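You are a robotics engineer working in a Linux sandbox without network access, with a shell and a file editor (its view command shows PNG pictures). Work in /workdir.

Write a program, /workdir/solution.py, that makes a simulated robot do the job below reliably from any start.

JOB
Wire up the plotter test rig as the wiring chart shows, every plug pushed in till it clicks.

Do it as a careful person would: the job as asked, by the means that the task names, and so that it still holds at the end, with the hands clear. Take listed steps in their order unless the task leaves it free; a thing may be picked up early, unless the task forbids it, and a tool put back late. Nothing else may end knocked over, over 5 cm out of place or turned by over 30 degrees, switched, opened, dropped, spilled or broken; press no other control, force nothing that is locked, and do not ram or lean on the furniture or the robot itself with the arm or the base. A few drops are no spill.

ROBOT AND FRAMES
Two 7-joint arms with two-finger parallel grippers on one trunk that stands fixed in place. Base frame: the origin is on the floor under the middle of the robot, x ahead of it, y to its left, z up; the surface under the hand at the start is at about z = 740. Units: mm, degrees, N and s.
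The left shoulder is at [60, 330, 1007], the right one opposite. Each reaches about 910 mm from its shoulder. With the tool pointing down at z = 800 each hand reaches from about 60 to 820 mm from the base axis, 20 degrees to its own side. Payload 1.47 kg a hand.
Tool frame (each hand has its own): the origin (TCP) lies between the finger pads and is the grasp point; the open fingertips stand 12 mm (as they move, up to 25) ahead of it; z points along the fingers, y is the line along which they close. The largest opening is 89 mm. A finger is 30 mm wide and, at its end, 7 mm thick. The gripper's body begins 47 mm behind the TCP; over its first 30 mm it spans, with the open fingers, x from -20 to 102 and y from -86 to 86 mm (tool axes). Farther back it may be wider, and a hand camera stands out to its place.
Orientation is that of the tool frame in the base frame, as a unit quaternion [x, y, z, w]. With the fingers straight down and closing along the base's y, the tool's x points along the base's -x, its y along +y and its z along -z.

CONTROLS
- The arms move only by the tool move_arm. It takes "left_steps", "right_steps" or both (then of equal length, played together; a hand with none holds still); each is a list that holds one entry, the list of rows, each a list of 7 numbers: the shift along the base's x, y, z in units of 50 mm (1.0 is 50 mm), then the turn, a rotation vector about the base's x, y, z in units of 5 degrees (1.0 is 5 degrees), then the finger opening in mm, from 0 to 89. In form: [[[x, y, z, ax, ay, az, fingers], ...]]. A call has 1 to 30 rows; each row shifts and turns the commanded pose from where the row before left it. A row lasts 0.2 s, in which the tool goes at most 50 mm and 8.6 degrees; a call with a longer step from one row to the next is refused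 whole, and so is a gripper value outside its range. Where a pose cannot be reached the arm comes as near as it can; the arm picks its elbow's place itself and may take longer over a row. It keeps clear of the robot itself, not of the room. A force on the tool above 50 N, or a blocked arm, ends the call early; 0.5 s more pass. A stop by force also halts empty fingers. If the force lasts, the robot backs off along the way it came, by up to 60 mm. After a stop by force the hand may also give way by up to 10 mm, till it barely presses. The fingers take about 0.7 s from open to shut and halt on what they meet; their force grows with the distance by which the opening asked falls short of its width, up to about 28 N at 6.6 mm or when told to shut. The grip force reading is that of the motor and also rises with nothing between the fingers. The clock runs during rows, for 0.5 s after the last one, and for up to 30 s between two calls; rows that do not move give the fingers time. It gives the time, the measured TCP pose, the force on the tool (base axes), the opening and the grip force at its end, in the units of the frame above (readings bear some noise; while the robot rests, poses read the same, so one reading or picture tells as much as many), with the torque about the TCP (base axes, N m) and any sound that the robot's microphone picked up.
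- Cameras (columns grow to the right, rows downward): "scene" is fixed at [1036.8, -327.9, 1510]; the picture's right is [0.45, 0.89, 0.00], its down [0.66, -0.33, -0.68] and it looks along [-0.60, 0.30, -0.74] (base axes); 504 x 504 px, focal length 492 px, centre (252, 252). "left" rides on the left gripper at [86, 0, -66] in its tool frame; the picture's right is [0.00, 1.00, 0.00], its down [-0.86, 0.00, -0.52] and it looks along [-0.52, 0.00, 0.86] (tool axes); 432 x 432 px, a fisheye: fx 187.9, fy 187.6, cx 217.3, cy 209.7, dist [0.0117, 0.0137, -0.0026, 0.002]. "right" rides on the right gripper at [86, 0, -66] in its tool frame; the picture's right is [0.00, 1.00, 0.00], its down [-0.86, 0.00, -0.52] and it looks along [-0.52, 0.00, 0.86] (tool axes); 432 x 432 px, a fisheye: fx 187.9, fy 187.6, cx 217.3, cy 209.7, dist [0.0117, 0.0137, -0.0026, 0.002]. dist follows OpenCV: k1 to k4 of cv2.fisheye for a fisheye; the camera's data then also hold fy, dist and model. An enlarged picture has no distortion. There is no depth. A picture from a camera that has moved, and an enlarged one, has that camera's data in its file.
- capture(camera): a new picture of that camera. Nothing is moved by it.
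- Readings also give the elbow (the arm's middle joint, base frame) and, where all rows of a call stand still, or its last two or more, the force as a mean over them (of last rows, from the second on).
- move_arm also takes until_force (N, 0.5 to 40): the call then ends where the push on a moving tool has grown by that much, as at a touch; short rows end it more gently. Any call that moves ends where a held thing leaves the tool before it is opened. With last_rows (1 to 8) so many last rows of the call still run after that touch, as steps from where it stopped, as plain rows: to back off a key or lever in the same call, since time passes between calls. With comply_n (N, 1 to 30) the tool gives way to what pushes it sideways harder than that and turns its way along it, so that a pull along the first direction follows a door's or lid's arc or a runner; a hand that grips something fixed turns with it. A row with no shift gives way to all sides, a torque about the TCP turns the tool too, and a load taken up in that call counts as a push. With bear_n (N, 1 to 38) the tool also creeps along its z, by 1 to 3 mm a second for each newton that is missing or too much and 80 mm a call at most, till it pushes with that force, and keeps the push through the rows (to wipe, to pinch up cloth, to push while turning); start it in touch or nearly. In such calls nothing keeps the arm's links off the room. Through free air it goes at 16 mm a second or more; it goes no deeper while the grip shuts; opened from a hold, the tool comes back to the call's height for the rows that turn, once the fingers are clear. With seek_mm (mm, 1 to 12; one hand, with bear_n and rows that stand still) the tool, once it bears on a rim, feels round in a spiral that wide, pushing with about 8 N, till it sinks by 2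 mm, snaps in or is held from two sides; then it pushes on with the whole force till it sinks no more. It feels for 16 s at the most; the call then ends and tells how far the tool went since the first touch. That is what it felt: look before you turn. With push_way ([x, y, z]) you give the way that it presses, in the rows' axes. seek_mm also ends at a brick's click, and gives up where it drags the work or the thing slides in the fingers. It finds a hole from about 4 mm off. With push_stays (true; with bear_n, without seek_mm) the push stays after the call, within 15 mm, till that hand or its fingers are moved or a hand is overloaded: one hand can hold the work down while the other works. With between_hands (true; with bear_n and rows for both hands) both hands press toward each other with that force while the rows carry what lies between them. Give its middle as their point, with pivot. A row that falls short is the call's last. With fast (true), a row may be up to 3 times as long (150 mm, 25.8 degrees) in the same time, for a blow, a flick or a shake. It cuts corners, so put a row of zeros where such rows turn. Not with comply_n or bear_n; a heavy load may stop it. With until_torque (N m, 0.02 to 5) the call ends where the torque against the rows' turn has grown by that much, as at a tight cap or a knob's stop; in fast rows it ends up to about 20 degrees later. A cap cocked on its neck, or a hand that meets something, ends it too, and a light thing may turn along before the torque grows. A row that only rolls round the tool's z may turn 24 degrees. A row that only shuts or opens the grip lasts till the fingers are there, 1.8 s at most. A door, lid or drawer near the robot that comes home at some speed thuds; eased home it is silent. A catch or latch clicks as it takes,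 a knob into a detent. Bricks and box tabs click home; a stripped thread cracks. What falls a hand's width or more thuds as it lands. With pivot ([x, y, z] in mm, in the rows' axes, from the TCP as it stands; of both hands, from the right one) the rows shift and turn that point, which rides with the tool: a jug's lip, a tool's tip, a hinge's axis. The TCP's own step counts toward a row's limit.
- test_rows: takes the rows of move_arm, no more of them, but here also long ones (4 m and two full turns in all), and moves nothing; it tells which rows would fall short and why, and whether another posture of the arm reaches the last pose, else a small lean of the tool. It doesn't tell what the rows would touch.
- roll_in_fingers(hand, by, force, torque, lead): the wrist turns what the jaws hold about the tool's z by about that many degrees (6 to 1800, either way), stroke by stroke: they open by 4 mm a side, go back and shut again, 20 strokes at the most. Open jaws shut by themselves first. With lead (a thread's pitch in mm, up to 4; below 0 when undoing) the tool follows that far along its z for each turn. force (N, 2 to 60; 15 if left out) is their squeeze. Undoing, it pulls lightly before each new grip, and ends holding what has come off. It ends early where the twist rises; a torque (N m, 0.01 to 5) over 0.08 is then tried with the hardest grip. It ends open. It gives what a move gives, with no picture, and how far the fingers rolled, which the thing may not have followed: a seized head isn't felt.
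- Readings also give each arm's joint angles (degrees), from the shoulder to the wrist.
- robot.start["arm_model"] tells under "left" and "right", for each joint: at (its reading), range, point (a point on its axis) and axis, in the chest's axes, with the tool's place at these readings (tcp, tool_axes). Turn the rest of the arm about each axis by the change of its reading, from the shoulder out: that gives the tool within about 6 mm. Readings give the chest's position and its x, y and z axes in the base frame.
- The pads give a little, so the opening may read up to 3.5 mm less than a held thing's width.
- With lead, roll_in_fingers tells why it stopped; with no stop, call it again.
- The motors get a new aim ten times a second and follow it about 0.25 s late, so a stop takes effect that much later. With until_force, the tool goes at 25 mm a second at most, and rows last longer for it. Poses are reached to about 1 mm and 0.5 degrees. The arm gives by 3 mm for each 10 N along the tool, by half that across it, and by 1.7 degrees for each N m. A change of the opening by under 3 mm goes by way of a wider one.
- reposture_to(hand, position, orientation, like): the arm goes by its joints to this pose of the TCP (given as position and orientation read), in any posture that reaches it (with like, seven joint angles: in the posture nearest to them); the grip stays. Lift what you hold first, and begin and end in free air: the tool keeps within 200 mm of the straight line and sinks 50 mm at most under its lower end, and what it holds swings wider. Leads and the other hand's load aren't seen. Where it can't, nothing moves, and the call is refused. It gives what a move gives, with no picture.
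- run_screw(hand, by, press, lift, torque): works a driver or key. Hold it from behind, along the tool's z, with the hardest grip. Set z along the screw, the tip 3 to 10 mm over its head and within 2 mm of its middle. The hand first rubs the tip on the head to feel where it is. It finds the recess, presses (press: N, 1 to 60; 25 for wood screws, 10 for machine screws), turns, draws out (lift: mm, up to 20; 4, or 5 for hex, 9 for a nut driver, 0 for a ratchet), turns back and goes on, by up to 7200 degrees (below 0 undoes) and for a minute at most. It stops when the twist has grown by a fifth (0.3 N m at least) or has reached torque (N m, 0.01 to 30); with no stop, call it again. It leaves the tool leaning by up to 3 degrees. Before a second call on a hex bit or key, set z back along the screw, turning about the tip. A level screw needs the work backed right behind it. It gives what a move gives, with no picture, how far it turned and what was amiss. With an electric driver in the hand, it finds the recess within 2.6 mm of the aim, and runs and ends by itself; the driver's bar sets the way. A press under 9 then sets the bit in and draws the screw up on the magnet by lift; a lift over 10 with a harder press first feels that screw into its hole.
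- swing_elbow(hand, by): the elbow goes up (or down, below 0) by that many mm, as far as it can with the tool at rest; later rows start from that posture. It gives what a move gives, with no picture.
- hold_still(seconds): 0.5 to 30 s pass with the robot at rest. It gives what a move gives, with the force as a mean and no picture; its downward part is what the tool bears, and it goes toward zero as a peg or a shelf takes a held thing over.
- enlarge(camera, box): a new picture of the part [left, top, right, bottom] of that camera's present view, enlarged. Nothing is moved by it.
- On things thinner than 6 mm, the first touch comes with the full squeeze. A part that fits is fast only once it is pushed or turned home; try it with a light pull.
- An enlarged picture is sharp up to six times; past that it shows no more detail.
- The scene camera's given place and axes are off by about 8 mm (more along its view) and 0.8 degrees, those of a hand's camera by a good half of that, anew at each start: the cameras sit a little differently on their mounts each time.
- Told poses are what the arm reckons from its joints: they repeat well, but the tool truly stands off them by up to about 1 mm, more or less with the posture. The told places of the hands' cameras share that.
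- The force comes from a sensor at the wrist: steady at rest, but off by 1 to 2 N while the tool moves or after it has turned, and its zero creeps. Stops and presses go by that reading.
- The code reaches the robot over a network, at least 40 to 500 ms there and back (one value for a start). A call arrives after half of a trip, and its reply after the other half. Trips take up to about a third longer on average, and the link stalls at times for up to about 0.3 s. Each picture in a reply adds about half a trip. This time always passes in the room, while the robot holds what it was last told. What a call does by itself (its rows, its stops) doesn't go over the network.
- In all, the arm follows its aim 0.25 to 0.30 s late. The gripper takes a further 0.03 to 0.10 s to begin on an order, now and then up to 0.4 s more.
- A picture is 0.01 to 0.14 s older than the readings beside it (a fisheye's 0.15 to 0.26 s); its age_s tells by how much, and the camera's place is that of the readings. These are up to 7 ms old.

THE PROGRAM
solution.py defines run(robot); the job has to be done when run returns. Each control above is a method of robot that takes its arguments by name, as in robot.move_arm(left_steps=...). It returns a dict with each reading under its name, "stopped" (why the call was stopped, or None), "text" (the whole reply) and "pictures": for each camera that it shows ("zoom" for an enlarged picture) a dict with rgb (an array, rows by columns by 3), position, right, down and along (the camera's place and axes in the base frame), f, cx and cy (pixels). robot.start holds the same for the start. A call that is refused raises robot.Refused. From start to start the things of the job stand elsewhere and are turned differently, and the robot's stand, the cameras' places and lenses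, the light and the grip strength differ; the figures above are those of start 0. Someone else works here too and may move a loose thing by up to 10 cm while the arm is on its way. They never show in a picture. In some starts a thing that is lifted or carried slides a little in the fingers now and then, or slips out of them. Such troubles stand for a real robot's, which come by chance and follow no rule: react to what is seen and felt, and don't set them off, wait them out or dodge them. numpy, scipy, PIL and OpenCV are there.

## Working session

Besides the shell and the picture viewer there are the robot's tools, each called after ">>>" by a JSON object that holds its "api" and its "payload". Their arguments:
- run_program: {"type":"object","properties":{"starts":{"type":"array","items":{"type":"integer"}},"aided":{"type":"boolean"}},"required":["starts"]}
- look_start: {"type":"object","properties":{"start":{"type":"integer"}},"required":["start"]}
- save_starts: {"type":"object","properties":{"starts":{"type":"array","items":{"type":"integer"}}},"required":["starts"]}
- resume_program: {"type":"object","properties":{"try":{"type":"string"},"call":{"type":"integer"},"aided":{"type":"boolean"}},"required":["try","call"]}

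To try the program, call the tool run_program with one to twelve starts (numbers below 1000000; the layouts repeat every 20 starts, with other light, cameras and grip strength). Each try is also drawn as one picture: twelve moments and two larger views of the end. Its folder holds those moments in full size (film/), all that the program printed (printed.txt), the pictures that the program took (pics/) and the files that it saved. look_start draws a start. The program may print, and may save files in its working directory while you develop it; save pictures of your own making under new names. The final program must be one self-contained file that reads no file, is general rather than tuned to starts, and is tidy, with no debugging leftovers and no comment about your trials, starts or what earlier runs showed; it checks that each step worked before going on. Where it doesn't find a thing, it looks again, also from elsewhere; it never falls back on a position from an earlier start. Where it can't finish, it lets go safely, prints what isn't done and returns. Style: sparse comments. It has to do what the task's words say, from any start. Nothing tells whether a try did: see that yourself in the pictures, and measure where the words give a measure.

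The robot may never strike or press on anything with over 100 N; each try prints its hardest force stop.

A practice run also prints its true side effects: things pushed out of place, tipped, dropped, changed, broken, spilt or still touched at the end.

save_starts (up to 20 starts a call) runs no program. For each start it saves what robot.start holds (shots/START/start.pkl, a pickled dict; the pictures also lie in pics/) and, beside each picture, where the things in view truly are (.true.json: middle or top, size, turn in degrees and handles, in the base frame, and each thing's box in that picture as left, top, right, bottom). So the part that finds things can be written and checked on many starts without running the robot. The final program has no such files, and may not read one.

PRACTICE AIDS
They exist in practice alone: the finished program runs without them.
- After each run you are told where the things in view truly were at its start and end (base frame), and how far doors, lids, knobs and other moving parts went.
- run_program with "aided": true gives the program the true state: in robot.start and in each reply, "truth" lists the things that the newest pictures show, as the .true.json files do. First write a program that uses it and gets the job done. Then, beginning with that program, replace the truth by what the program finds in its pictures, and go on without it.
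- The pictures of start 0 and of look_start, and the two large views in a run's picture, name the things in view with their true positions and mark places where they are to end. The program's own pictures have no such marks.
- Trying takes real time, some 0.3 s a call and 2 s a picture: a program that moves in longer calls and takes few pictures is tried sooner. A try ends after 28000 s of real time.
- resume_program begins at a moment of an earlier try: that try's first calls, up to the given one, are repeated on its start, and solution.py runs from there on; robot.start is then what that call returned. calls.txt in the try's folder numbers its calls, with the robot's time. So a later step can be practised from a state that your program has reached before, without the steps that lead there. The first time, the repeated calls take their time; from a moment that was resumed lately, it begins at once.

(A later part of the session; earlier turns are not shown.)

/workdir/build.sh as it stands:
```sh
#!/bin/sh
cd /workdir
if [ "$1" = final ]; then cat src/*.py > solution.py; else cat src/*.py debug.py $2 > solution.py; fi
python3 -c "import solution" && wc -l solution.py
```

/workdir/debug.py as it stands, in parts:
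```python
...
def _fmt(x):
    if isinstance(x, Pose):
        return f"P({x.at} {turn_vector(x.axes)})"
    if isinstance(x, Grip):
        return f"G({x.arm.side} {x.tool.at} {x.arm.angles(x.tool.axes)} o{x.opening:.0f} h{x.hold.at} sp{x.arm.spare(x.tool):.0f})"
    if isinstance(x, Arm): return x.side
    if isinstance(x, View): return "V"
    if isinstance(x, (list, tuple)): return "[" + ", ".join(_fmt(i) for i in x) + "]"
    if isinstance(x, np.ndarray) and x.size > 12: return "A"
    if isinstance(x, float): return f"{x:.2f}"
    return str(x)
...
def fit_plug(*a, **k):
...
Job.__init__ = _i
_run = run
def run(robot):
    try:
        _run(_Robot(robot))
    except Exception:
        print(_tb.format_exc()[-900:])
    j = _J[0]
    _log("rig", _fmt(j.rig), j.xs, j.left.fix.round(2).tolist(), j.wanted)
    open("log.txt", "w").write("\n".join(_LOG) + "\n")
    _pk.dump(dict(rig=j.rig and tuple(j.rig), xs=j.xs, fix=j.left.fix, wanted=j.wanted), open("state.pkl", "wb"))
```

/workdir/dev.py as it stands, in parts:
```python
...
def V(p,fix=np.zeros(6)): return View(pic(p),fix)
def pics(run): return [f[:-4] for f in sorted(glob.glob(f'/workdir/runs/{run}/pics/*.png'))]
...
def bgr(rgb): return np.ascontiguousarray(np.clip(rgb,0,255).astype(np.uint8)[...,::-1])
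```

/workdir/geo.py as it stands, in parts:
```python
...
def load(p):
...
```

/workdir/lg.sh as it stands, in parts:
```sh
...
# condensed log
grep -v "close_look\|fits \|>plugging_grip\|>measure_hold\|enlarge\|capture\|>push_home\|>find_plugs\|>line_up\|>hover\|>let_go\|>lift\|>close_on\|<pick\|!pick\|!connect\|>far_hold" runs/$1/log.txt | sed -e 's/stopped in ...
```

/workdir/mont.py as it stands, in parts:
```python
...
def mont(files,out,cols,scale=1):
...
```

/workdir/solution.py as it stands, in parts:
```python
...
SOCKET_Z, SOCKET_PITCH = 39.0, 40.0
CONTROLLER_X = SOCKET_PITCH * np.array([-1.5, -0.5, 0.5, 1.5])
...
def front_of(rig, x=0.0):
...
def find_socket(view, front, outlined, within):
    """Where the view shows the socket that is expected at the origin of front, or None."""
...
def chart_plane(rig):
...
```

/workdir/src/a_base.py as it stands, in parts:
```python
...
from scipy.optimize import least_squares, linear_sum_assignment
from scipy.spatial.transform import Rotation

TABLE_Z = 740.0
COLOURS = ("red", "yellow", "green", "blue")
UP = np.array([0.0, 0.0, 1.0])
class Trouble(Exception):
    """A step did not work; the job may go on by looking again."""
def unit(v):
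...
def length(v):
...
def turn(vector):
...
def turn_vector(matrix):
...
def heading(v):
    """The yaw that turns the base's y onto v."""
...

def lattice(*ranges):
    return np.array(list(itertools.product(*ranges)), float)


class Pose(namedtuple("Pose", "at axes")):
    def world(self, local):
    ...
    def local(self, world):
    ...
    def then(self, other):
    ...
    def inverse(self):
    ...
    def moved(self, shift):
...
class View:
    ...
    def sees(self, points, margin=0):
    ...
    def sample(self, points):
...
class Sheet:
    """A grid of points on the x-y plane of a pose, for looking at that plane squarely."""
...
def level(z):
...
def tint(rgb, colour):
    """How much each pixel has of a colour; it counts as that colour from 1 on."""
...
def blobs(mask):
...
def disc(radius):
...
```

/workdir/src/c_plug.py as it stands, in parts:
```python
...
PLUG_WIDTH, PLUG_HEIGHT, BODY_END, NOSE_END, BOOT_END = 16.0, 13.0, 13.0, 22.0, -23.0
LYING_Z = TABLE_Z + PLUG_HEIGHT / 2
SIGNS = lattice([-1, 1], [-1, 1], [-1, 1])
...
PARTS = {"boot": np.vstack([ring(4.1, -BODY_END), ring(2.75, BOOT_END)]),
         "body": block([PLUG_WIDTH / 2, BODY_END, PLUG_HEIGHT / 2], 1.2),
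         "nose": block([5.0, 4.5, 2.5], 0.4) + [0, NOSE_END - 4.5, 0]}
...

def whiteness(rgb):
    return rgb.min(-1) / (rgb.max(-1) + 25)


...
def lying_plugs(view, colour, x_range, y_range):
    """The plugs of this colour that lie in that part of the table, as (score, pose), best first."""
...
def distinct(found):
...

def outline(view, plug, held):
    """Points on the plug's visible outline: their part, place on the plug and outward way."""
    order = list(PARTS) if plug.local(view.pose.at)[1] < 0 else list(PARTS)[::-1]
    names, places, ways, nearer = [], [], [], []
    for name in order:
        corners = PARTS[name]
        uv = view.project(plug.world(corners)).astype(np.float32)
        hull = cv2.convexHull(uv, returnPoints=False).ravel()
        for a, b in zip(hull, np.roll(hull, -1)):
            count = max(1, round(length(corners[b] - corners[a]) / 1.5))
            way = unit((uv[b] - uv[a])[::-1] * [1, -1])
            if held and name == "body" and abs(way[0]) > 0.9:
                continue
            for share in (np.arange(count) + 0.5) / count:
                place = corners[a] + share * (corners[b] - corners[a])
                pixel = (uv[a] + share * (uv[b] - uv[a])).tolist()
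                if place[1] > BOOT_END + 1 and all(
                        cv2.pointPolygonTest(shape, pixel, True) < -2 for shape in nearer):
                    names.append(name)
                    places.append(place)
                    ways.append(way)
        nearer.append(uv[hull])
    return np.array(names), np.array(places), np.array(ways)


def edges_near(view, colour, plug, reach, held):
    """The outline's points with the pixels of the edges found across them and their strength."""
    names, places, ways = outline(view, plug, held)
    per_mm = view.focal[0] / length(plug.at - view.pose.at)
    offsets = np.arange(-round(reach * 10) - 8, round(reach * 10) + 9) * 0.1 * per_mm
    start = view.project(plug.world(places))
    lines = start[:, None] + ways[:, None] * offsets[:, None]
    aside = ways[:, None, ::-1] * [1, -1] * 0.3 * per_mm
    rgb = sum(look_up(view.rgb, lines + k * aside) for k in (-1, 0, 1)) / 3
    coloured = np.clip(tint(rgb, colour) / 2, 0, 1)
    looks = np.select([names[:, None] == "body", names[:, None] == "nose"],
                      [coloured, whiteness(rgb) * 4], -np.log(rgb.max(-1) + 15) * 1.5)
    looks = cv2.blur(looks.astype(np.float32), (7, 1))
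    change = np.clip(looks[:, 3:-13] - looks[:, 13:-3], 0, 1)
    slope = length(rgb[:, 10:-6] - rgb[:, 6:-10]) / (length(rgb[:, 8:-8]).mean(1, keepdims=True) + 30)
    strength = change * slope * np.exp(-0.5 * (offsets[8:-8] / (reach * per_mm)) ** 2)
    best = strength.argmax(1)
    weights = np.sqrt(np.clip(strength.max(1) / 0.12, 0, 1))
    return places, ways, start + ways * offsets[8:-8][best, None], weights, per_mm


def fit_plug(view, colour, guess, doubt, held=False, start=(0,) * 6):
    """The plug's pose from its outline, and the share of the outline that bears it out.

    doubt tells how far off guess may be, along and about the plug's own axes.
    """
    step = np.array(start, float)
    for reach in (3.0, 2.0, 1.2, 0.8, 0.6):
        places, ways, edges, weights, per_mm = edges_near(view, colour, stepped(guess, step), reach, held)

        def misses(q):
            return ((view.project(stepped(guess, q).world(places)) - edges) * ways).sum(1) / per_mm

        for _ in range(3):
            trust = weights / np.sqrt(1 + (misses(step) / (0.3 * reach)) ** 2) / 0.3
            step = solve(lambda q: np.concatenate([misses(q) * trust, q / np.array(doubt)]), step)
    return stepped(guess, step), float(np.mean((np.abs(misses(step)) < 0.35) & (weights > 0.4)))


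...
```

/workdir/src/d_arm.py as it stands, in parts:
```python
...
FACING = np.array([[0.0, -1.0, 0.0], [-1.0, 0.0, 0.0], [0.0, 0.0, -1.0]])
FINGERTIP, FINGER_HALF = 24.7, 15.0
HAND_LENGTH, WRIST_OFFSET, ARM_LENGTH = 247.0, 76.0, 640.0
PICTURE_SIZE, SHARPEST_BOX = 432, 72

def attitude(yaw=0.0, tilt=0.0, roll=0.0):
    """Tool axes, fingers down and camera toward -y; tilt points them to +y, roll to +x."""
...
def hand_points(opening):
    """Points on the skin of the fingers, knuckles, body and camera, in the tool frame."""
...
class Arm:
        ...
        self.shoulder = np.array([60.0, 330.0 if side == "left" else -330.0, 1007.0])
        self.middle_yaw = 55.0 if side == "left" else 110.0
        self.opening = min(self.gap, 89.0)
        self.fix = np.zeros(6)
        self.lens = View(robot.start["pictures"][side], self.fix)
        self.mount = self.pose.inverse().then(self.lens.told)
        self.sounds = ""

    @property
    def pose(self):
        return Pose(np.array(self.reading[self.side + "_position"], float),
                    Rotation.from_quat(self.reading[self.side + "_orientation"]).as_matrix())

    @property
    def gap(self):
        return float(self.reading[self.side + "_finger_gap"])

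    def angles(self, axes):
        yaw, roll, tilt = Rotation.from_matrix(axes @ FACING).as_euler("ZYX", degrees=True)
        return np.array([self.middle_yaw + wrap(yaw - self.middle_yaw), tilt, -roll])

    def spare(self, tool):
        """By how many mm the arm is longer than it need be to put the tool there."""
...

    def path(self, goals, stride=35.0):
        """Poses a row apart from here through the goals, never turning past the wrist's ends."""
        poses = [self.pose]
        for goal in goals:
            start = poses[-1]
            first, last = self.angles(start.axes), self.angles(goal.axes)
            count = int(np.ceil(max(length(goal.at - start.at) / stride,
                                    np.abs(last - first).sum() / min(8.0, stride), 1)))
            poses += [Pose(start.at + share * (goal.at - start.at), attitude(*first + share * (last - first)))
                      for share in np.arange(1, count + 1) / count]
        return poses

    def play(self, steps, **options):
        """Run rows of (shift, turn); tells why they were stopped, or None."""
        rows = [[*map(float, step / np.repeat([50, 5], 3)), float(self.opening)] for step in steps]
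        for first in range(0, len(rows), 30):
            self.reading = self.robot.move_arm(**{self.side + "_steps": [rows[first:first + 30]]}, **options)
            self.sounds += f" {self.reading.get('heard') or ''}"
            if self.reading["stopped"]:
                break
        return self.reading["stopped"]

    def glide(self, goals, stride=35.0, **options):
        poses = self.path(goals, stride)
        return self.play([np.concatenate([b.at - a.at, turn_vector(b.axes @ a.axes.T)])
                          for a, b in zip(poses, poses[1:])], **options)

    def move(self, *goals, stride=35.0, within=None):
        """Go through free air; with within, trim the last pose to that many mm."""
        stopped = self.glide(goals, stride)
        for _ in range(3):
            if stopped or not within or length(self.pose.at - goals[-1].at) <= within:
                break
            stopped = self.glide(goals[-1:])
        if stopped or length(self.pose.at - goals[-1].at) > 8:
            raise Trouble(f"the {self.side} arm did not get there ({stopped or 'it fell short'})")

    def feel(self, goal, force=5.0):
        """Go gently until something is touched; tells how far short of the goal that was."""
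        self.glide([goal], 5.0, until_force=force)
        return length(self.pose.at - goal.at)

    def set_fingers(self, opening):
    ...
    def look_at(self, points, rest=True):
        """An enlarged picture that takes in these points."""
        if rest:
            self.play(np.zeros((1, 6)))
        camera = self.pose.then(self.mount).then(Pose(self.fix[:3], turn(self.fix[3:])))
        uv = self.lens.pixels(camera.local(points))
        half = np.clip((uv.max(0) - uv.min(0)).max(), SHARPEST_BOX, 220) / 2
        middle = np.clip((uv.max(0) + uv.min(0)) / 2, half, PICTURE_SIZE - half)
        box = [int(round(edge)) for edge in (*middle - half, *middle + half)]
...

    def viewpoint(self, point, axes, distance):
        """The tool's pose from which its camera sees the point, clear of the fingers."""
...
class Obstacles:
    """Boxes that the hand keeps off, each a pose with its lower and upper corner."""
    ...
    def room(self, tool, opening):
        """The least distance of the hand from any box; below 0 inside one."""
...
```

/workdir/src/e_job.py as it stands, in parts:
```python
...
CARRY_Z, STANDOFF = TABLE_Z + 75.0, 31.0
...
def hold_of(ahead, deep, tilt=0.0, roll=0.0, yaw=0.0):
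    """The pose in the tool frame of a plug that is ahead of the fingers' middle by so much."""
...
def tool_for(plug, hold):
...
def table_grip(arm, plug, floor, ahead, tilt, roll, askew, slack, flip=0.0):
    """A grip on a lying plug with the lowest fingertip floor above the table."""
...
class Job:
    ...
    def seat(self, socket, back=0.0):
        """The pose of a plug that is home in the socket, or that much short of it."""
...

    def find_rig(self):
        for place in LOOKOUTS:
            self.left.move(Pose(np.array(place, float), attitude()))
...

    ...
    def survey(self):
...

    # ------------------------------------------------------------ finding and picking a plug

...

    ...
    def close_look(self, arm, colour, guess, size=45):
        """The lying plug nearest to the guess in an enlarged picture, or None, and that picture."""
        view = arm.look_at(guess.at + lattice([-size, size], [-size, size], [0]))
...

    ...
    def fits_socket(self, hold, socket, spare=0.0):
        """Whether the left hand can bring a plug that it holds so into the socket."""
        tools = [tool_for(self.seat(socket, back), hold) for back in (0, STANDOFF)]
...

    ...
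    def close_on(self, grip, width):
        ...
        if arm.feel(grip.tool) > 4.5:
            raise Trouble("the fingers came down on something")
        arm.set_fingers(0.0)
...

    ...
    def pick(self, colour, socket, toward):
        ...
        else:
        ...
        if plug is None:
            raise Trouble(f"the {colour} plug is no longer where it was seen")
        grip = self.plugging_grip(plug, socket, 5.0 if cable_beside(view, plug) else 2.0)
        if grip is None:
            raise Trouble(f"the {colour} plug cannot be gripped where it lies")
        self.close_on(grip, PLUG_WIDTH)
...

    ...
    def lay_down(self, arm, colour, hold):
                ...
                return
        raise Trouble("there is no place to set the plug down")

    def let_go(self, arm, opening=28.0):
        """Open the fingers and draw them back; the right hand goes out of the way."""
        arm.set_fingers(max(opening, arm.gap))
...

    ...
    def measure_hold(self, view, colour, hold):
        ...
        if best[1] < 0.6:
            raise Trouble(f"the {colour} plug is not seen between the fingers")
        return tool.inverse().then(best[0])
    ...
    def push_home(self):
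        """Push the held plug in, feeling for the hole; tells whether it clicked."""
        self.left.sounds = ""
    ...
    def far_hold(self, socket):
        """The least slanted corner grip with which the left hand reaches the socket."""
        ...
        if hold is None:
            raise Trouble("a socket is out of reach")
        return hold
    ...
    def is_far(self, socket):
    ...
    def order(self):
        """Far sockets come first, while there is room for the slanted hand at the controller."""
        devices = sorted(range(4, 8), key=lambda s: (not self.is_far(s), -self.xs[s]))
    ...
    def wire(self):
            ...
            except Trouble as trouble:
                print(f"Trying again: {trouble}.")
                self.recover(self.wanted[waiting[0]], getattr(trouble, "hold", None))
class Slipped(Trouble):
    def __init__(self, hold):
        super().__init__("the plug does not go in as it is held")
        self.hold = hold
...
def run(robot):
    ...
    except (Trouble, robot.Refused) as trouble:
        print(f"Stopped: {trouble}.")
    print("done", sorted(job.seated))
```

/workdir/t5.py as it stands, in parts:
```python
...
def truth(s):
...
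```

View /workdir/v/a.png

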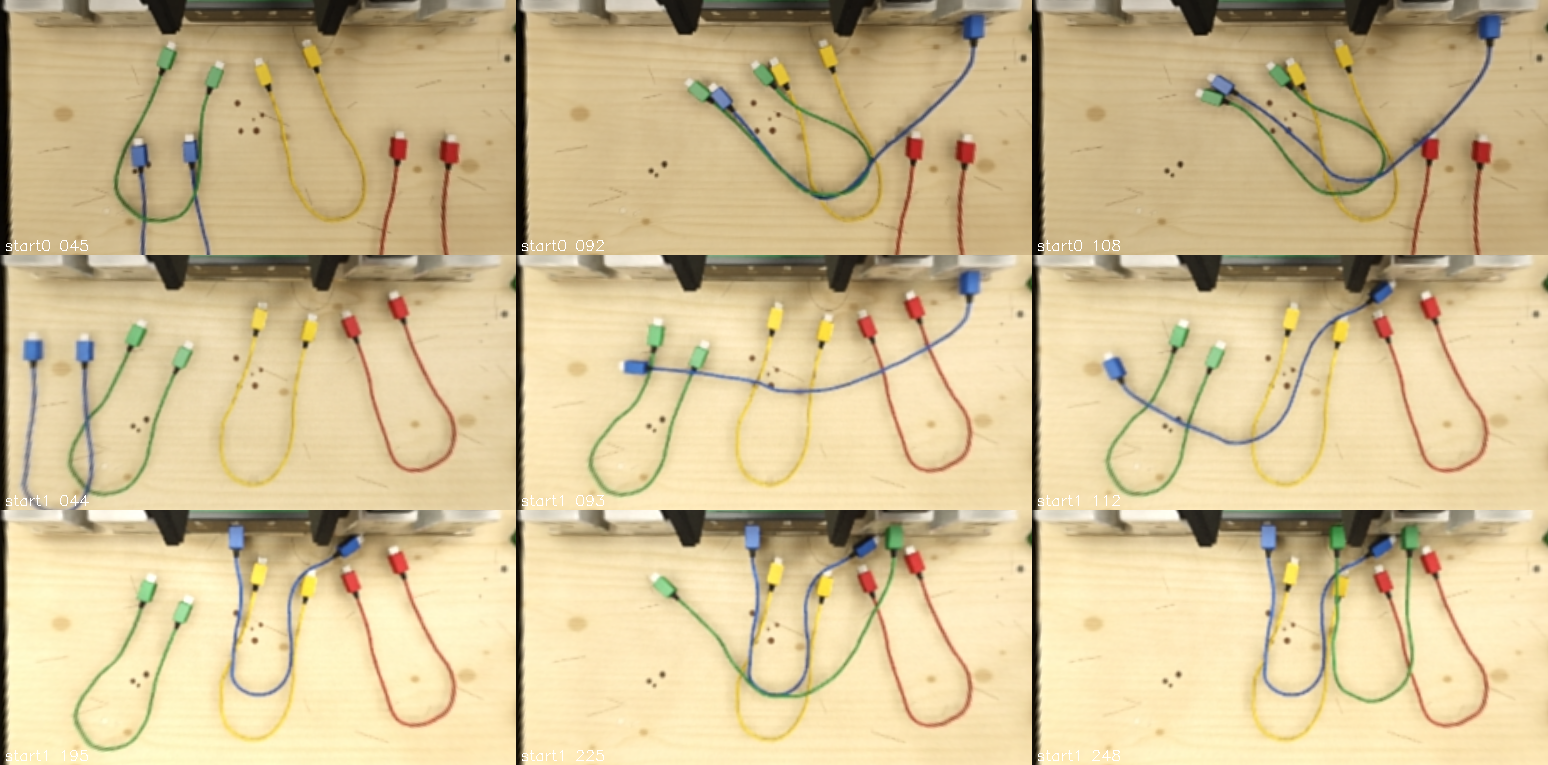

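```bash
cd /workdir && cat > t8.py <<'E'
from dev import *
import pickle
rigs=pickle.load(open('rigs.pkl','rb'))
COL={'red':(0,0,255),'yellow':(0,255,255),'green':(0,255,0),'blue':(255,80,0)}
out=[]
for s in (0,1,5,9,17,18):
    P=pics(f'009_start{s}')[3:]; rig=Pose(*rigs[s][:2])
    sh=Sheet(rig.then(level(2)),(-330,360),(-320,0),1.4)
    if s==0: print([(p[-8:],V(p).rgb.shape,V(p).focal[0]) for p in P[4:8]])
    for idx in ((4,),(5,6)):
        im=np.zeros(sh.points.shape[:2]+(3,),np.uint8); raw=im.copy()
        for i in idx:
            v=V(P[i],rigs[s][2]); rgb=v.sample(sh.points); ok=v.sees(sh.points)
            raw[ok]=bgr(rgb)[ok]; im[ok]=40
            for c in COLOURS: im[(tint(rgb,c)>1)&ok]=COL[c]
        if len(idx)==2: out.append(raw)
        out.append(im)
mont(out,'v/a.png',3,1)
r=Pose(np.array([594.,114,740]),np.eye(3))
E
python3 t8.py
```

```text
[('014_left', (432, 432, 3), np.float64(187.9)), ('015_zoom', (432, 432, 3), np.float64(289.6)), ('016_zoom', (432, 432, 3), np.float64(287.6)), ('019_zoom', (432, 432, 3), np.float64(497.4))]
```

View /workdir/v/a.png

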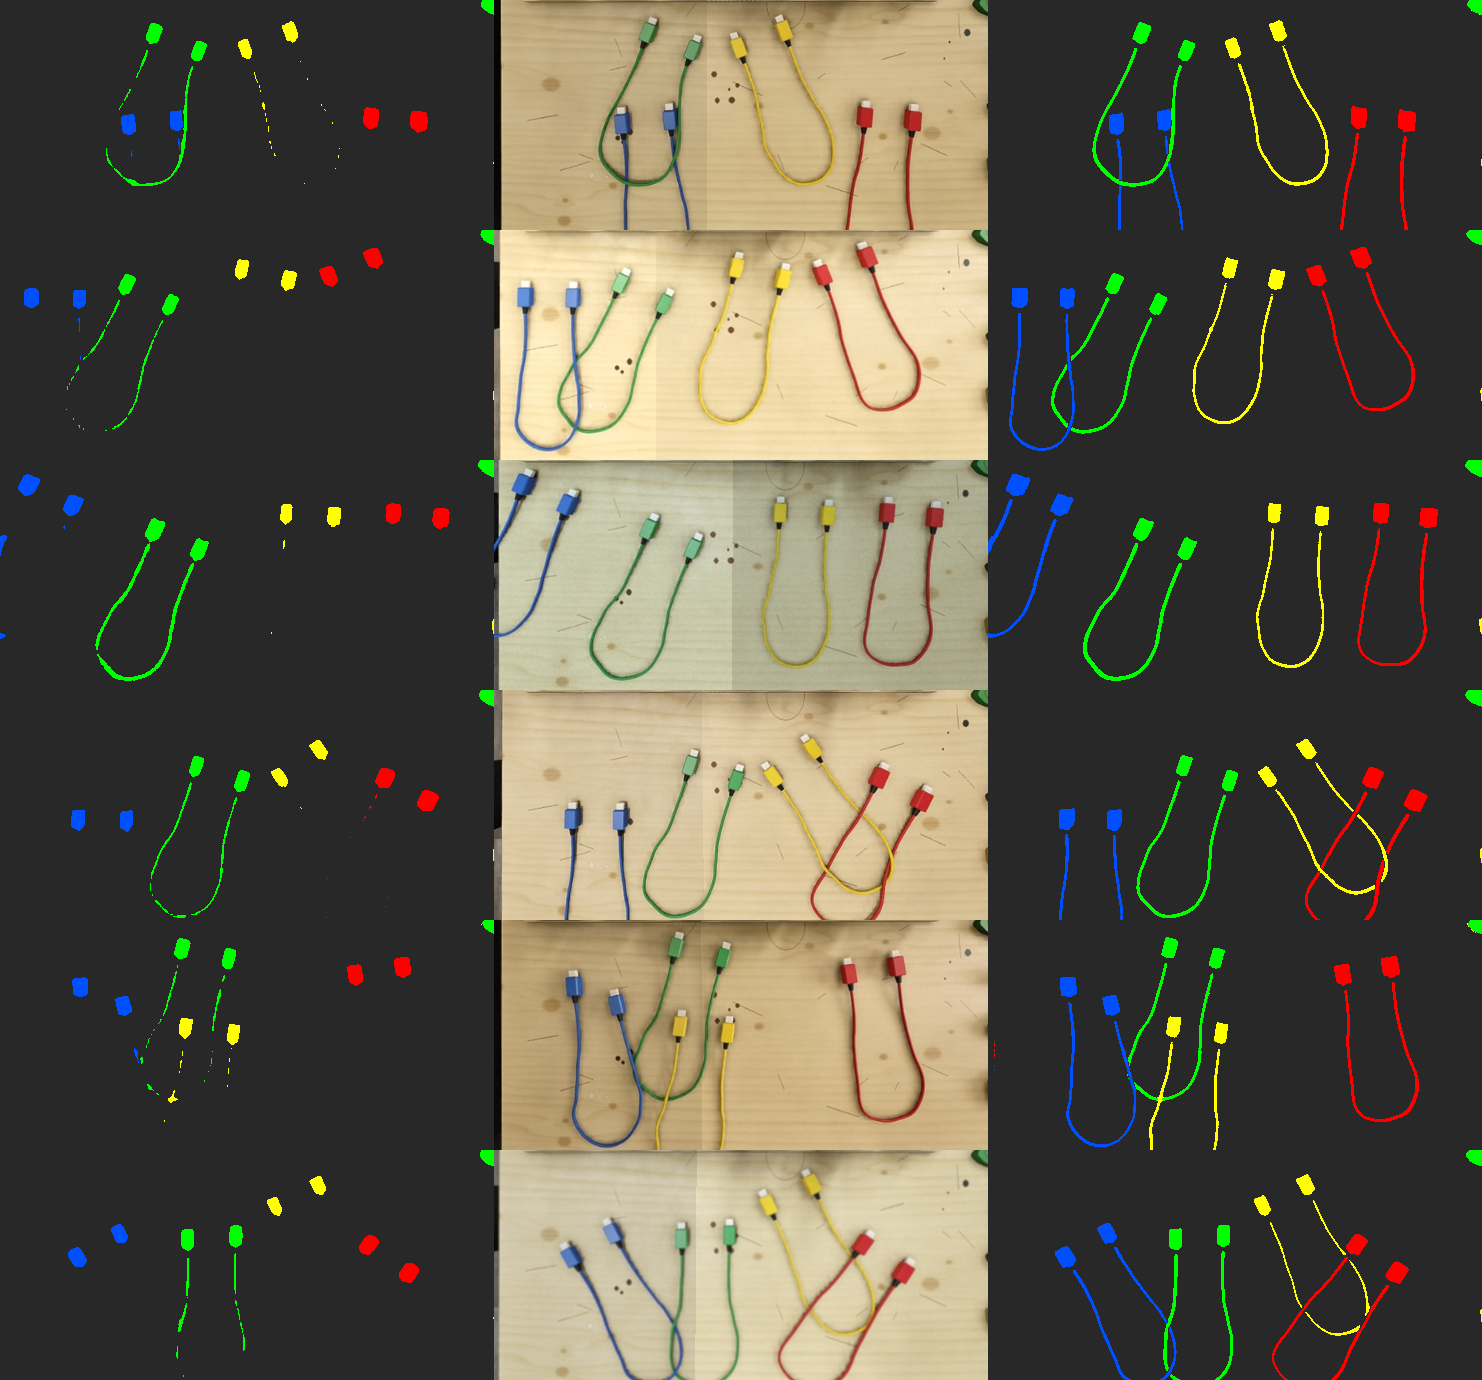

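```bash
cd /workdir && cat t6.py | head -30; cat > t9.py <<'E'
from dev import *
from t5 import truth
import pickle
class R: pass
def fake(s):
    r=R(); r.start=pickle.load(open(f'shots/{s}/start.pkl','rb')); return r
RX={s:594 if s in (5,6,7,8,9,12,13,16,18) else 544 for s in range(20)}
RY={s:64 if s in (4,11,17) else 214 if s==9 else 114 for s in range(20)}
XS=np.array([-60,-20,20,60,-235,-145,145,235.])
def job(s):
    j=Job(fake(s)); j.rig=Pose(np.array([RX[s],RY[s],740.]),np.eye(3)); j.xs=XS; return j
if __name__=='__main__':
  for s in range(20):
    j=job(s); o=[]
    for c in ('blue','green','yellow','red'):
        for t in sorted([t for t in truth(s) if t['name'].startswith(c)],key=lambda t:t['centre'][0]):
            p=Pose(np.array(t['centre'],float),turn([0,0,t['yaw']])); l=j.rig.local(p.at)
            sp=j.left.spare(table_grip(j.left,p,2,11,-5,0,0,3).tool)
            o.append(f"{c[0]}{l[0]:4.0f},{l[1]:4.0f}{'!' if sp<0 else ' '}")
    h=j.far_hold(7)
    print(f'{s:2d}',RX[s],' '.join(o),'roll',round(j.left.angles(tool_for(j.seat(7),h).axes)[2]),j.is_far(6), round(j.left.spare(tool_for(j.seat(6, STANDOFF), hold_of(11, 19, 5)))))
E
python3 t9.py
```

```text
from t5 import *
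FACE=np.array([[0,-1,0],[-1,0,0],[0,0,-1.]]).T
def ori(yaw=0,tilt=0,roll=0): return turn([0,0,yaw])@turn([0,-roll,0])@turn([tilt,0,0])@FACE
def need(S,P,R):
    z=R[:,2]; v=P-S-(247+18)*z; a=v@z; p=np.linalg.norm(v-a*z)
    return np.hypot(a,p-76)
SL,SR=np.array([60,330,1007.]),np.array([60,-330,1007.])
for s in range(20):
    rig=find_board(V(f'shots/{s}/pics/000_left'))
    print(s,rig.at[:2].round(), ' '.join(f"{t['name'][0]}({t['centre'][0]-rig.at[0]:.0f},{t['centre'][1]-rig.at[1]:.0f},{t['yaw']:.0f})" for t in sorted(truth(s),key=lambda t:t['centre'][0])))
    for t in truth(s):
        P=np.array(t['centre']); y=t['yaw']
        if need(SL,P,ori(y))>640:
            d=min(need(SL,P,ori(y,ti,r)) for ti in range(-15,21,5) for r in (0,5,10))
            o=[[min(need(S,P,ori(y+m,ti,r)) for ti in range(-55,56,5) for m in ms for r in (-5,0,5)) for ms in ((0,),(-15,15),(-25,25))] for S in (SL,SR)]
            print('      ',t['name'][:3],P[:2],y,'down',int(need(SL,P,ori(y))),'direct',int(d),np.array(o).astype(int).tolist())
 0 544 b-148,-170  b -82,-165  g-113, -45  g -52, -70  y  12, -66  y  74, -43  r 185,-161! r 251,-166! roll 31 False 20
 1 544 b-282, -93  b-217, -94  g-151, -74  g -91,-102  y   8, -53  y  72, -68  r 127, -63  r 188, -38  roll 31 False 20
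 2 544 b-210, -37  b-145, -42  g -86, -62  g -30, -42  y  32, -45  y  90, -76  r 149, -83  r 215, -93! roll 31 False 20
 3 544 b-210, -94  b-145,-101  g-140, -38  g -74, -42  y   3, -62  y  69, -69  r 135, -50  r 200, -40! roll 31 False 20
 4 544 b-224,-113  b-167,-146  g-107, -73  g -53,-112  y  32,-158  y  88,-123  r 170,-105! r 223,-148! roll 31 True -2
 5 594 b-280, -34  b-220, -62  g-109, -95  g -48,-121  y  71, -73  y 136, -77! r 218, -73! r 283, -79! roll 33 True -25
 6 594 b-243, -89  b-185,-119  g-135, -95  g -71,-108  y  11, -97  y  67,-112  r 163,-129! r 220,-158! roll 33 True -25
 7 594 b-237,-102  b-174, -82  g -87,-137  g -21,-139  y  49,-105  y 110, -78  r 200, -25! r 266, -25! roll 33 True -25
 8 594 b-141,-214  b -75,-211  g -94, -33  g -32, -56  y  62, -86  y 128, -88! r 159, -26! r 221, -49! roll 33 True -25
 9 594 b-218,-177  b-152,-178  g -55,-104  g   8,-124  y  60,-119  y 114, -81  r 205,-121! r 264,-152! roll 31 False 8
10 544 b-204, -47  b-140, -60  g -87, -53  g -28, -82  y  33, -78  y  99, -82  r 199,-127! r 259,-153! roll 31 False 20
11 544 b-211, -89  b-146, -75  g -77, -97  g -11,-114  y  49,-140  y 117,-142! r 115, -57  r 181, -55! roll 31 True -2
12 594 b-214, -52  b-149, -65  g -84,-113  g -18,-115  y  78, -58  y 135, -25  r 190,-123! r 256,-127! roll 33 True -25
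13 594 b-203, -71  b-137, -72  g-108,-133  g -45,-114  y  32, -83  y  98, -76  r 200, -95! r 265, -84! roll 33 True -25
14 544 b-236,-101  b-175, -84  g-115, -34  g -55, -63  y  13,-137  y  88,-153  r  83, -57  r 144, -83  roll 31 False 20
15 544 b-226,-179  b-160,-171  g-181, -55  g-115, -54  y  41, -74  y 107, -82  r 156,-149! r 220,-163! roll 31 False 20
16 594 b-253, -64  b-188, -75  g -81,-133  g -16,-125  y  50, -61  y 115, -71  r 189,-137! r 254,-129! roll 33 True -25
17 544 b-215, -91  b-156,-117  g -75, -39  g -10, -53  y -69,-146  y  -4,-155  r 163, -75! r 228, -65! roll 31 True -2
18 594 b-217,-147  b-159,-115  g -66,-122  g   0,-117  y  54, -76  y 113, -48  r 183,-130! r 238,-169! roll 33 True -25
19 544 b-262, -92  b-199, -74  g -92,-119  g -26,-124  y  78, -78  y 134, -43  r 202,-142! r 268,-145! roll 31 False 20
```

```bash
cd /workdir && grep -h "left the\|stopped in" runs/010_start*/log.txt | sed 's/.*stopped in/stopped in/; s/ el \[.*//' | sed 's/row [0-9]*/row N/' | sort | uniq -c; grep -n "left the" -B3 -A6 runs/010_start*/log.txt | cut -c1-260 | head -30; sed -n 1,5p runs/010_start1/calls.txt | cut -c1-200
```

```text
      1 stopped in row N (left hand): it sank and bears again, or is held from two sides; the commanded pose is now the measured one snap [-0.1, 7.1, 1.3]
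      1 stopped in row N (left hand): it sank and bears again, or is held from two sides; the commanded pose is now the measured one snap [-0.1, 8.1, 1.7]
      1 stopped in row N (left hand): it sank and bears again, or is held from two sides; the commanded pose is now the measured one snap [-0.2, 6.9, 0.8]
      1 stopped in row N (left hand): it sank and bears again, or is held from two sides; the commanded pose is now the measured one snap [-0.2, 7.1, 1.0]
      1 stopped in row N (left hand): it sank and bears again, or is held from two sides; the commanded pose is now the measured one snap [-0.3, 6.9, 0.8]
      1 stopped in row N (left hand): it sank and bears again, or is held from two sides; the commanded pose is now the measured one snap [-0.4, 7.8, 1.4]
      1 stopped in row N (left hand): it sank and bears again, or is held from two sides; the commanded pose is now the measured one snap [-0.6, 6.7, 0.8]
      1 stopped in row N (left hand): it sank and bears again, or is held from two sides; the commanded pose is now the measured one snap [-0.6, 7.4, 1.1]
      1 stopped in row N (left hand): it sank and bears again, or is held from two sides; the commanded pose is now the measured one snap [-0.8, 6.1, 0.3]
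      1 stopped in row N (left hand): it sank and bears again, or is held from two sides; the commanded pose is now the measured one snap [0.0, 8.1, 1.6]
      1 stopped in row N (left hand): it sank and bears again, or is held from two sides; the commanded pose is now the measured one snap [1.0, 7.0, 1.0]
      5 stopped in row N (left hand): the force on the tool changed by as much as was asked; the commanded pose now lies on the row's line, as far along as th  
      1 stopped in row N (left hand): the held thing left the tool; the commanded pose is now the measured one  
      2 stopped in row N (left hand): the held thing left the tool; the commanded pose is now the measured one)
runs/010_start1/log.txt-620-        #296 t365 l n5 [680.8, 24.7, 792.0] F [0.0, -0.2, -0.3] g 16.6     el [314, 223, 1121]
runs/010_start1/log.txt-621-    <pick P([-11.    0.   23.2] [ 127.3 -127.3    0. ])
runs/010_start1/log.txt-622-    >plug_in [red, 4, P([-11.    0.   23.2] [ 127.3 -127.3    0. ])]
runs/010_start1/log.txt:623:      #297 t367 l n24 [633.1, 30.5, 830.7] F [-0.2, 1.0, -1.2] g 16.3  stopped in row 7 (left hand): the held thing left the tool; the commanded pose is now the measured one   el [281, 239, 1184]
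runs/010_start1/log.txt:624:      !plug_in the left arm did not get there (stopped in row 7 (left hand): the held thing left the tool; the commanded pose is now the measured one)
runs/010_start1/log.txt:625:    !connect the left arm did not get there (stopped in row 7 (left hand): the held thing left the tool; the commanded pose is now the measured one)
runs/010_start1/log.txt-626-  >recover [red, None]
runs/010_start1/log.txt-627-    >lay_down [left, red, P([-11.   0.  19.] [ 127.3 -127.3    0. ])]
runs/010_start1/log.txt-628-      #298 t368 l n4 [611.6, 16.2, 789.4] F [0.2, 0.0, 0.2] g 16.0     el [283, 239, 1182]
runs/010_start1/log.txt-629-      #299 t370 l n6 [610.9, 17.8, 774.9] F [-0.2, 0.3, 0.4] g 16.0 ['until_force'] stopped in row 5 (left hand): the force on the tool changed by as much as was asked; the commanded pose now lies on the row's line, as far along as 
runs/010_start1/log.txt-630-    >let_go [left]
runs/010_start1/log.txt-631-      #301 t373 l n3 [610.5, 18.1, 820.3] F [-0.2, -0.1, 0.1] g 28.2     el [275, 244, 1194]
1 2.8 s move_arm
2 5.8 s move_arm
3 6.6 s move_arm
4 6.7 s capture
5 8.5 s move_arm
```

```bash
cd /workdir && mkdir -p old && cp -r src old/src_010 && python3 - <<'E'
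import re
p='src/c_plug.py'; s=open(p).read()
s=s.replace('''def outline(view, plug, held):
    """Points on the plug's visible outline: their part, place on the plug and outward way."""
    order = list(PARTS) if plug.local(view.pose.at)[1] < 0 else list(PARTS)[::-1]
    names, places, ways, nearer = [], [], [], []
    for name in order:
''','''def outline(view, plug, hidden):
    """Points on the plug's visible outline: their part, place on the plug and outward way."""
    order = list(PARTS) if plug.local(view.pose.at)[1] < 0 else list(PARTS)[::-1]
    names, places, ways, nearer = [], [], [], []
    for name in [name for name in order if name != hidden]:
''')
s=s.replace('if held and name == "body"','if hidden == "sides" and name == "body"')
s=s.replace('reach, held)','reach, hidden)').replace('outline(view, plug, held)','outline(view, plug, hidden)').replace('doubt, held=False,','doubt, hidden=None,')
s=s.replace('''    doubt tells how far off guess may be, along and about the plug's own axes.
''','''    doubt tells how far off guess may be, along and about the plug's own axes. hidden is
    "sides" for a plug between the fingers and "nose" for one in a socket.
''')
s=s.replace('''def whiteness(rgb):''','''def on_its_side(plug):
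    return abs(plug.axes[2, 0]) > 0.7


def boot_of(plug):
    return plug.world([0.0, BOOT_END, 0.0])


def whiteness(rgb):''')
open(p,'w').write(s)

p='src/a_base.py'; s=open(p).read()
s=s.replace("from scipy.spatial.transform","from scipy.spatial import KDTree\nfrom scipy.spatial.transform")
s=s.replace('''def lattice(*ranges):''','''def distances(points, others):
    """How far each point is from the nearest of the others, seen from above."""
    points, others = np.asarray(points), np.reshape(others, (-1, 3))
    return KDTree(others[:, :2]).query(points[..., :2])[0].clip(0, 1e4)


def lattice(*ranges):''')
open(p,'w').write(s)

p='src/d_arm.py'; s=open(p).read()
a=s.index('    def play(self'); b=s.index('    def feel(self')
s=s[:a]+'''    def play(self, steps, **options):
        """Run rows of (shift, turn); tells why they were stopped, or None."""
        rows = [[*map(float, step / np.repeat([50, 5], 3)), float(self.opening)] for step in steps]
        for first in range(0, len(rows), 30):
            self.reading = self.robot.move_arm(**{self.side + "_steps": [rows[first:first + 30]]}, **options)
            self.sounds += f" {self.reading.get('heard') or ''}"
            if self.reading["stopped"]:
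                break
        return self.reading["stopped"]

    def follow(self, poses, **options):
        return self.play([np.concatenate([b.at - a.at, turn_vector(b.axes @ a.axes.T)])
                          for a, b in zip([self.pose, *poses], poses)], **options)

    def move(self, *goals, stride=35.0, within=None):
        """Go through free air; with within, trim the last pose to that many mm."""
        poses = self.path(goals, stride)
        stopped = self.follow(poses)
        if stopped and "left the tool" in stopped and self.holds:
            reached = np.argmin([length(pose.at - self.pose.at) for pose in poses])
            stopped = self.follow(self.path(poses[reached:], stride + 1))
        for _ in range(3):
            if stopped or not within or length(self.pose.at - goals[-1].at) <= within:
                break
            stopped = self.follow(self.path(goals[-1:]))
        if stopped or length(self.pose.at - goals[-1].at) > 8:
            raise Trouble(f"the {self.side} arm did not get there ({stopped or 'it fell short'})")

'''+s[b:]
s=s.replace("self.glide([goal], 5.0, until_force=force)","self.follow(self.path([goal], 5.0), until_force=force)")
s=s.replace("""                      for share in np.arange(1, count + 1) / count]
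        return poses
""","""                      for share in np.arange(1, count + 1) / count]
        return poses[1:]
""")
s=s.replace('''    def angles(self, axes):''','''    @property
    def holds(self):
        return self.opening == 0 and self.gap > 0.8

    def angles(self, axes):''')
s=s.replace('''    def path(self, goals''','''    def leaning(self, tool):
        """The pose with the hand leant toward the shoulder as far as it takes to reach it."""
        axis = unit(np.cross(UP, self.shoulder - tool.at))
        leant = [Pose(tool.at, turn(axis * angle) @ tool.axes) for angle in range(0, 50, 5)]
        return next((pose for pose in leant if self.spare(pose) > 20), leant[-1])

    def path(self, goals''')
s=s.replace("SHARPEST_BOX, 220)","SHARPEST_BOX, WIDEST_BOX)").replace("PICTURE_SIZE, SHARPEST_BOX = 432, 72","PICTURE_SIZE, SHARPEST_BOX, WIDEST_BOX = 432, 72, 230")
open(p,'w').write(s)
E
cat > src/cc_cable.py <<'E'


# ---------------------------------------------------------------- cables

CABLE_WIDTH, CABLE_LENGTH, DROOP = 4.5, 380.0, 90.0
RAISED_Z = TABLE_Z + PLUG_HEIGHT
SPINE = lattice([0], np.arange(BOOT_END + 1, NOSE_END, 1.5), [0])


def cable_z(points, boots):
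    """How high a cable is at these places, if it hangs from those boots of seated plugs."""
    share = (1 + np.cos(np.pi * np.minimum(distances(points, boots) / DROOP, 1))) / 2
    return TABLE_Z + CABLE_WIDTH / 2 + (SOCKET_Z - CABLE_WIDTH / 2) * share


def on_ray(points, view, z):
    """The places at height z that look the same as the points."""
    rays = view.pose.at - points
    return points + rays * (z - points[:, 2:]) / rays[:, 2:]


def coloured(views, points, colour):
    return np.any([(tint(view.sample(points), colour) > 1) & view.sees(points) for view in views], axis=0)


def cable_points(views, colour, sheet, boots, lying):
    """Points on that cable, in views from one place; lying holds each colour's loose plugs."""
    points = sheet.points.copy()
    points[..., 2] = cable_z(points, boots)
    mask = coloured(views, points, colour)
    mask = np.any([blob for blob, _ in blobs(mask)] + [mask & False], axis=0)
    raised = cv2.morphologyEx(mask.astype(np.uint8), cv2.MORPH_OPEN, disc(4))[mask] > 0
    points = points[mask]
    keep = np.ones(len(points), bool)
    for other, plugs in lying.items():
        for plug in plugs:
            if other == colour:
                for z in TABLE_Z + np.array([2, 6, 10, 14]):
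                    keep &= (np.abs(plug.local(on_ray(points, views[0], z))) > [11.5, 16.5, 11]).any(1)
            else:
                top = plug.world(SPINE) + 5 * UP
                across = top[coloured(views, top[None], colour)[0]]
                raised |= distances(on_ray(points, views[0], RAISED_Z), across) < 26
    raised &= points[:, 2] < RAISED_Z
    points[raised] = on_ray(points[raised], views[0], RAISED_Z)
    return points[keep]


def future_loop(rig, boots):
    """A band of points where the cable will lie once its plugs are seated with these boots."""
    (left, y, _), (right, _, _) = sorted(map(tuple, rig.local(boots)))
    radius = (right - left) / 2
    leg = max(0, CABLE_LENGTH - np.pi * radius) / 2
    bend = [(r * np.cos(a), -leg - r * np.sin(a)) for r, a in lattice(radius + np.array([-5, 0, 5]), np.linspace(0, np.pi, 150))]
    legs = [(side * r, down) for side, r, down in lattice([-1, 1], radius + np.array([-5, 0, 5]), np.arange(-leg, 36, 2))]
    points = rig.world([(left + radius + dx, y + dy, 0) for dx, dy in bend + legs])
    points[:, 2] = np.maximum(cable_z(points, boots), RAISED_Z)
    return points


def straight_stretch(points, near, toward):
    """The pose of the cable at a point, y along it toward a place, or None at a bend or fork."""
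    around = points[length(points - near) < 11, :2]
    if len(around) < 15:
        return None
    spread, ways = np.linalg.eigh(np.cov(around.T))
    if spread[0] > 3.5 or spread[1] < 25:
        return None
    along = ways[:, 1] * np.sign(ways[:, 1] @ (toward - near)[:2] + 1e-9)
    return Pose(np.array([*around.mean(0), TABLE_Z + CABLE_WIDTH / 2]), turn([0, 0, heading(along)]))
E
git -C /workdir status >/dev/null 2>&1 || echo nogit
python3 - <<'E'
s=open('/workdir/src/e_job.py').read()
a=s.index('    def find_rig(self)'); b=s.index('    # ------------------------------------------------------------ finding and picking')
open('/workdir/old/survey.txt','w').write(s[a:b])
E
rm src/e_job.py
cat > src/e_grip.py <<'E'


# ---------------------------------------------------------------- grips

# hold is the pose of the gripped thing in the tool frame
Grip = namedtuple("Grip", "arm tool opening hold width")
SIDE_POINTS = lattice([0], np.linspace(-12, 12, 9), np.linspace(-5.5, 5.5, 6))
FLAT, ON_SIDE, CABLE = (PLUG_WIDTH, PLUG_HEIGHT), (PLUG_HEIGHT, PLUG_WIDTH), (CABLE_WIDTH, CABLE_WIDTH)
PLUG_DIAGONAL, TOPPLING_ROLL = 20.2, 52.0


def hold_of(ahead, deep, tilt=0.0, roll=0.0, yaw=0.0):
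    """The hold on a plug that is ahead of the fingers' middle by so much."""
    return Pose(np.array([-ahead, 0.0, deep]), attitude(yaw, tilt, roll).T)


def tool_for(plug, hold):
    return plug.then(hold.inverse())


def pad_share(hold):
    """The share of the plug's side that lies on the pads."""
    x, _, z = hold.world(SIDE_POINTS).T
    return np.mean((np.abs(x) < FINGER_HALF - 0.5) & (z < FINGERTIP - 1))


def table_grip(arm, thing, size, floor, ahead, tilt, askew, slack, flip):
    """A grip on a lying thing of that width and height, the lowest fingertip floor above the table."""
    width, height = size
    axes = attitude(heading(thing.axes[:, 1]) + askew + flip, tilt)
    opening = width + 2 * slack + 32 * np.sin(np.radians(abs(askew)))
    tips = np.array([[ahead - FINGER_HALF, 0, FINGERTIP], [ahead + FINGER_HALF, 0, FINGERTIP]])
    deep = (floor - height / 2 - (tips @ axes[2]).min()) / -axes[2, 2]
    middle = np.array([*thing.at[:2], TABLE_Z + height / 2])
    tool = Pose(middle - axes @ [-ahead, 0, deep], axes)
    return Grip(arm, tool, opening, hold_of(ahead, deep, tilt, 0, flip), width)


def fouls(grip, own, others):
    """Whether the fingers would meet a cable; only the lead's own may be between them."""
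    points = np.vstack([own, others])
    x, y, z = grip.tool.local(points + CABLE_WIDTH / 2 * UP).T
    margin = np.where(points[:, 2] > TABLE_Z + 6, 4.0, 1.0)
    outer = grip.opening / 2 + np.where(z > 18, 7, 13.5)
    met = (z < FINGERTIP) & (np.abs(x) < FINGER_HALF + margin) & (np.abs(y) < outer + margin)
    met[:len(own)] &= np.abs(y[:len(own)]) > 9
    return met.sum() > 2


def by_cost(options, ideal, weights):
    return options[np.argsort(np.abs(options - ideal) @ weights, kind="stable")]


# floor, ahead, tilt, askew, slack, flip
PLUGGING_GRIPS = by_cost(lattice([2, 5.5], [8, 11, 14], range(-5, 26, 5), [-20, -10, 0, 10, 20], [3, 6], [0]),
                         [2, 11, 0, 0, 6, 0], [1.5, 1, 0.4, 0.5, 1.2, 0])
SHIFTING_GRIPS = by_cost(lattice([1.5, 5.5], [-12, -6, 0, 6, 12, 17], range(-50, 41, 10), [-24, -12, 0, 12, 24],
                                 [3, 7], [0, 180]),
                         [1.5, 0, 0, 0, 7, 0], [1.5, 0.4, 0.3, 0.5, 1.2, 0.01])
CABLE_GRIPS = by_cost(lattice([0], [0], range(-40, 41, 10), [0], [4, 7], [0, 180]),
                      [0, 0, 0, 0, 7, 0], [0, 0, 0.3, 0, 1.2, 0.01])
E
cat > src/f_job.py <<'E'


# ---------------------------------------------------------------- the job

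LOOKOUTS = [(480, 0, 1080), (450, 150, 1130), (450, -130, 1080), (570, 20, 1130)]
SURVEY_ANGLES = [(0, 25, 0), (35, 20, 0), (0, 10, -20), (0, -5, 0), (0, 10, 30), (-35, 20, 0)]
LEFT_PARK, RIGHT_PARK = np.array([380.0, 200.0, 1100.0]), np.array([350.0, -400.0, 1050.0])
SEATED = Pose(np.array([0.0, -BODY_END - 0.5, SOCKET_Z]), np.eye(3))
STANDOFF, MOST_STEPS = 31.0, 60


class Job:
    """Sockets 0 to 3 are the controller's and 4 to 7 the devices', each from left to right."""

    def __init__(self, robot):
        self.robot = robot
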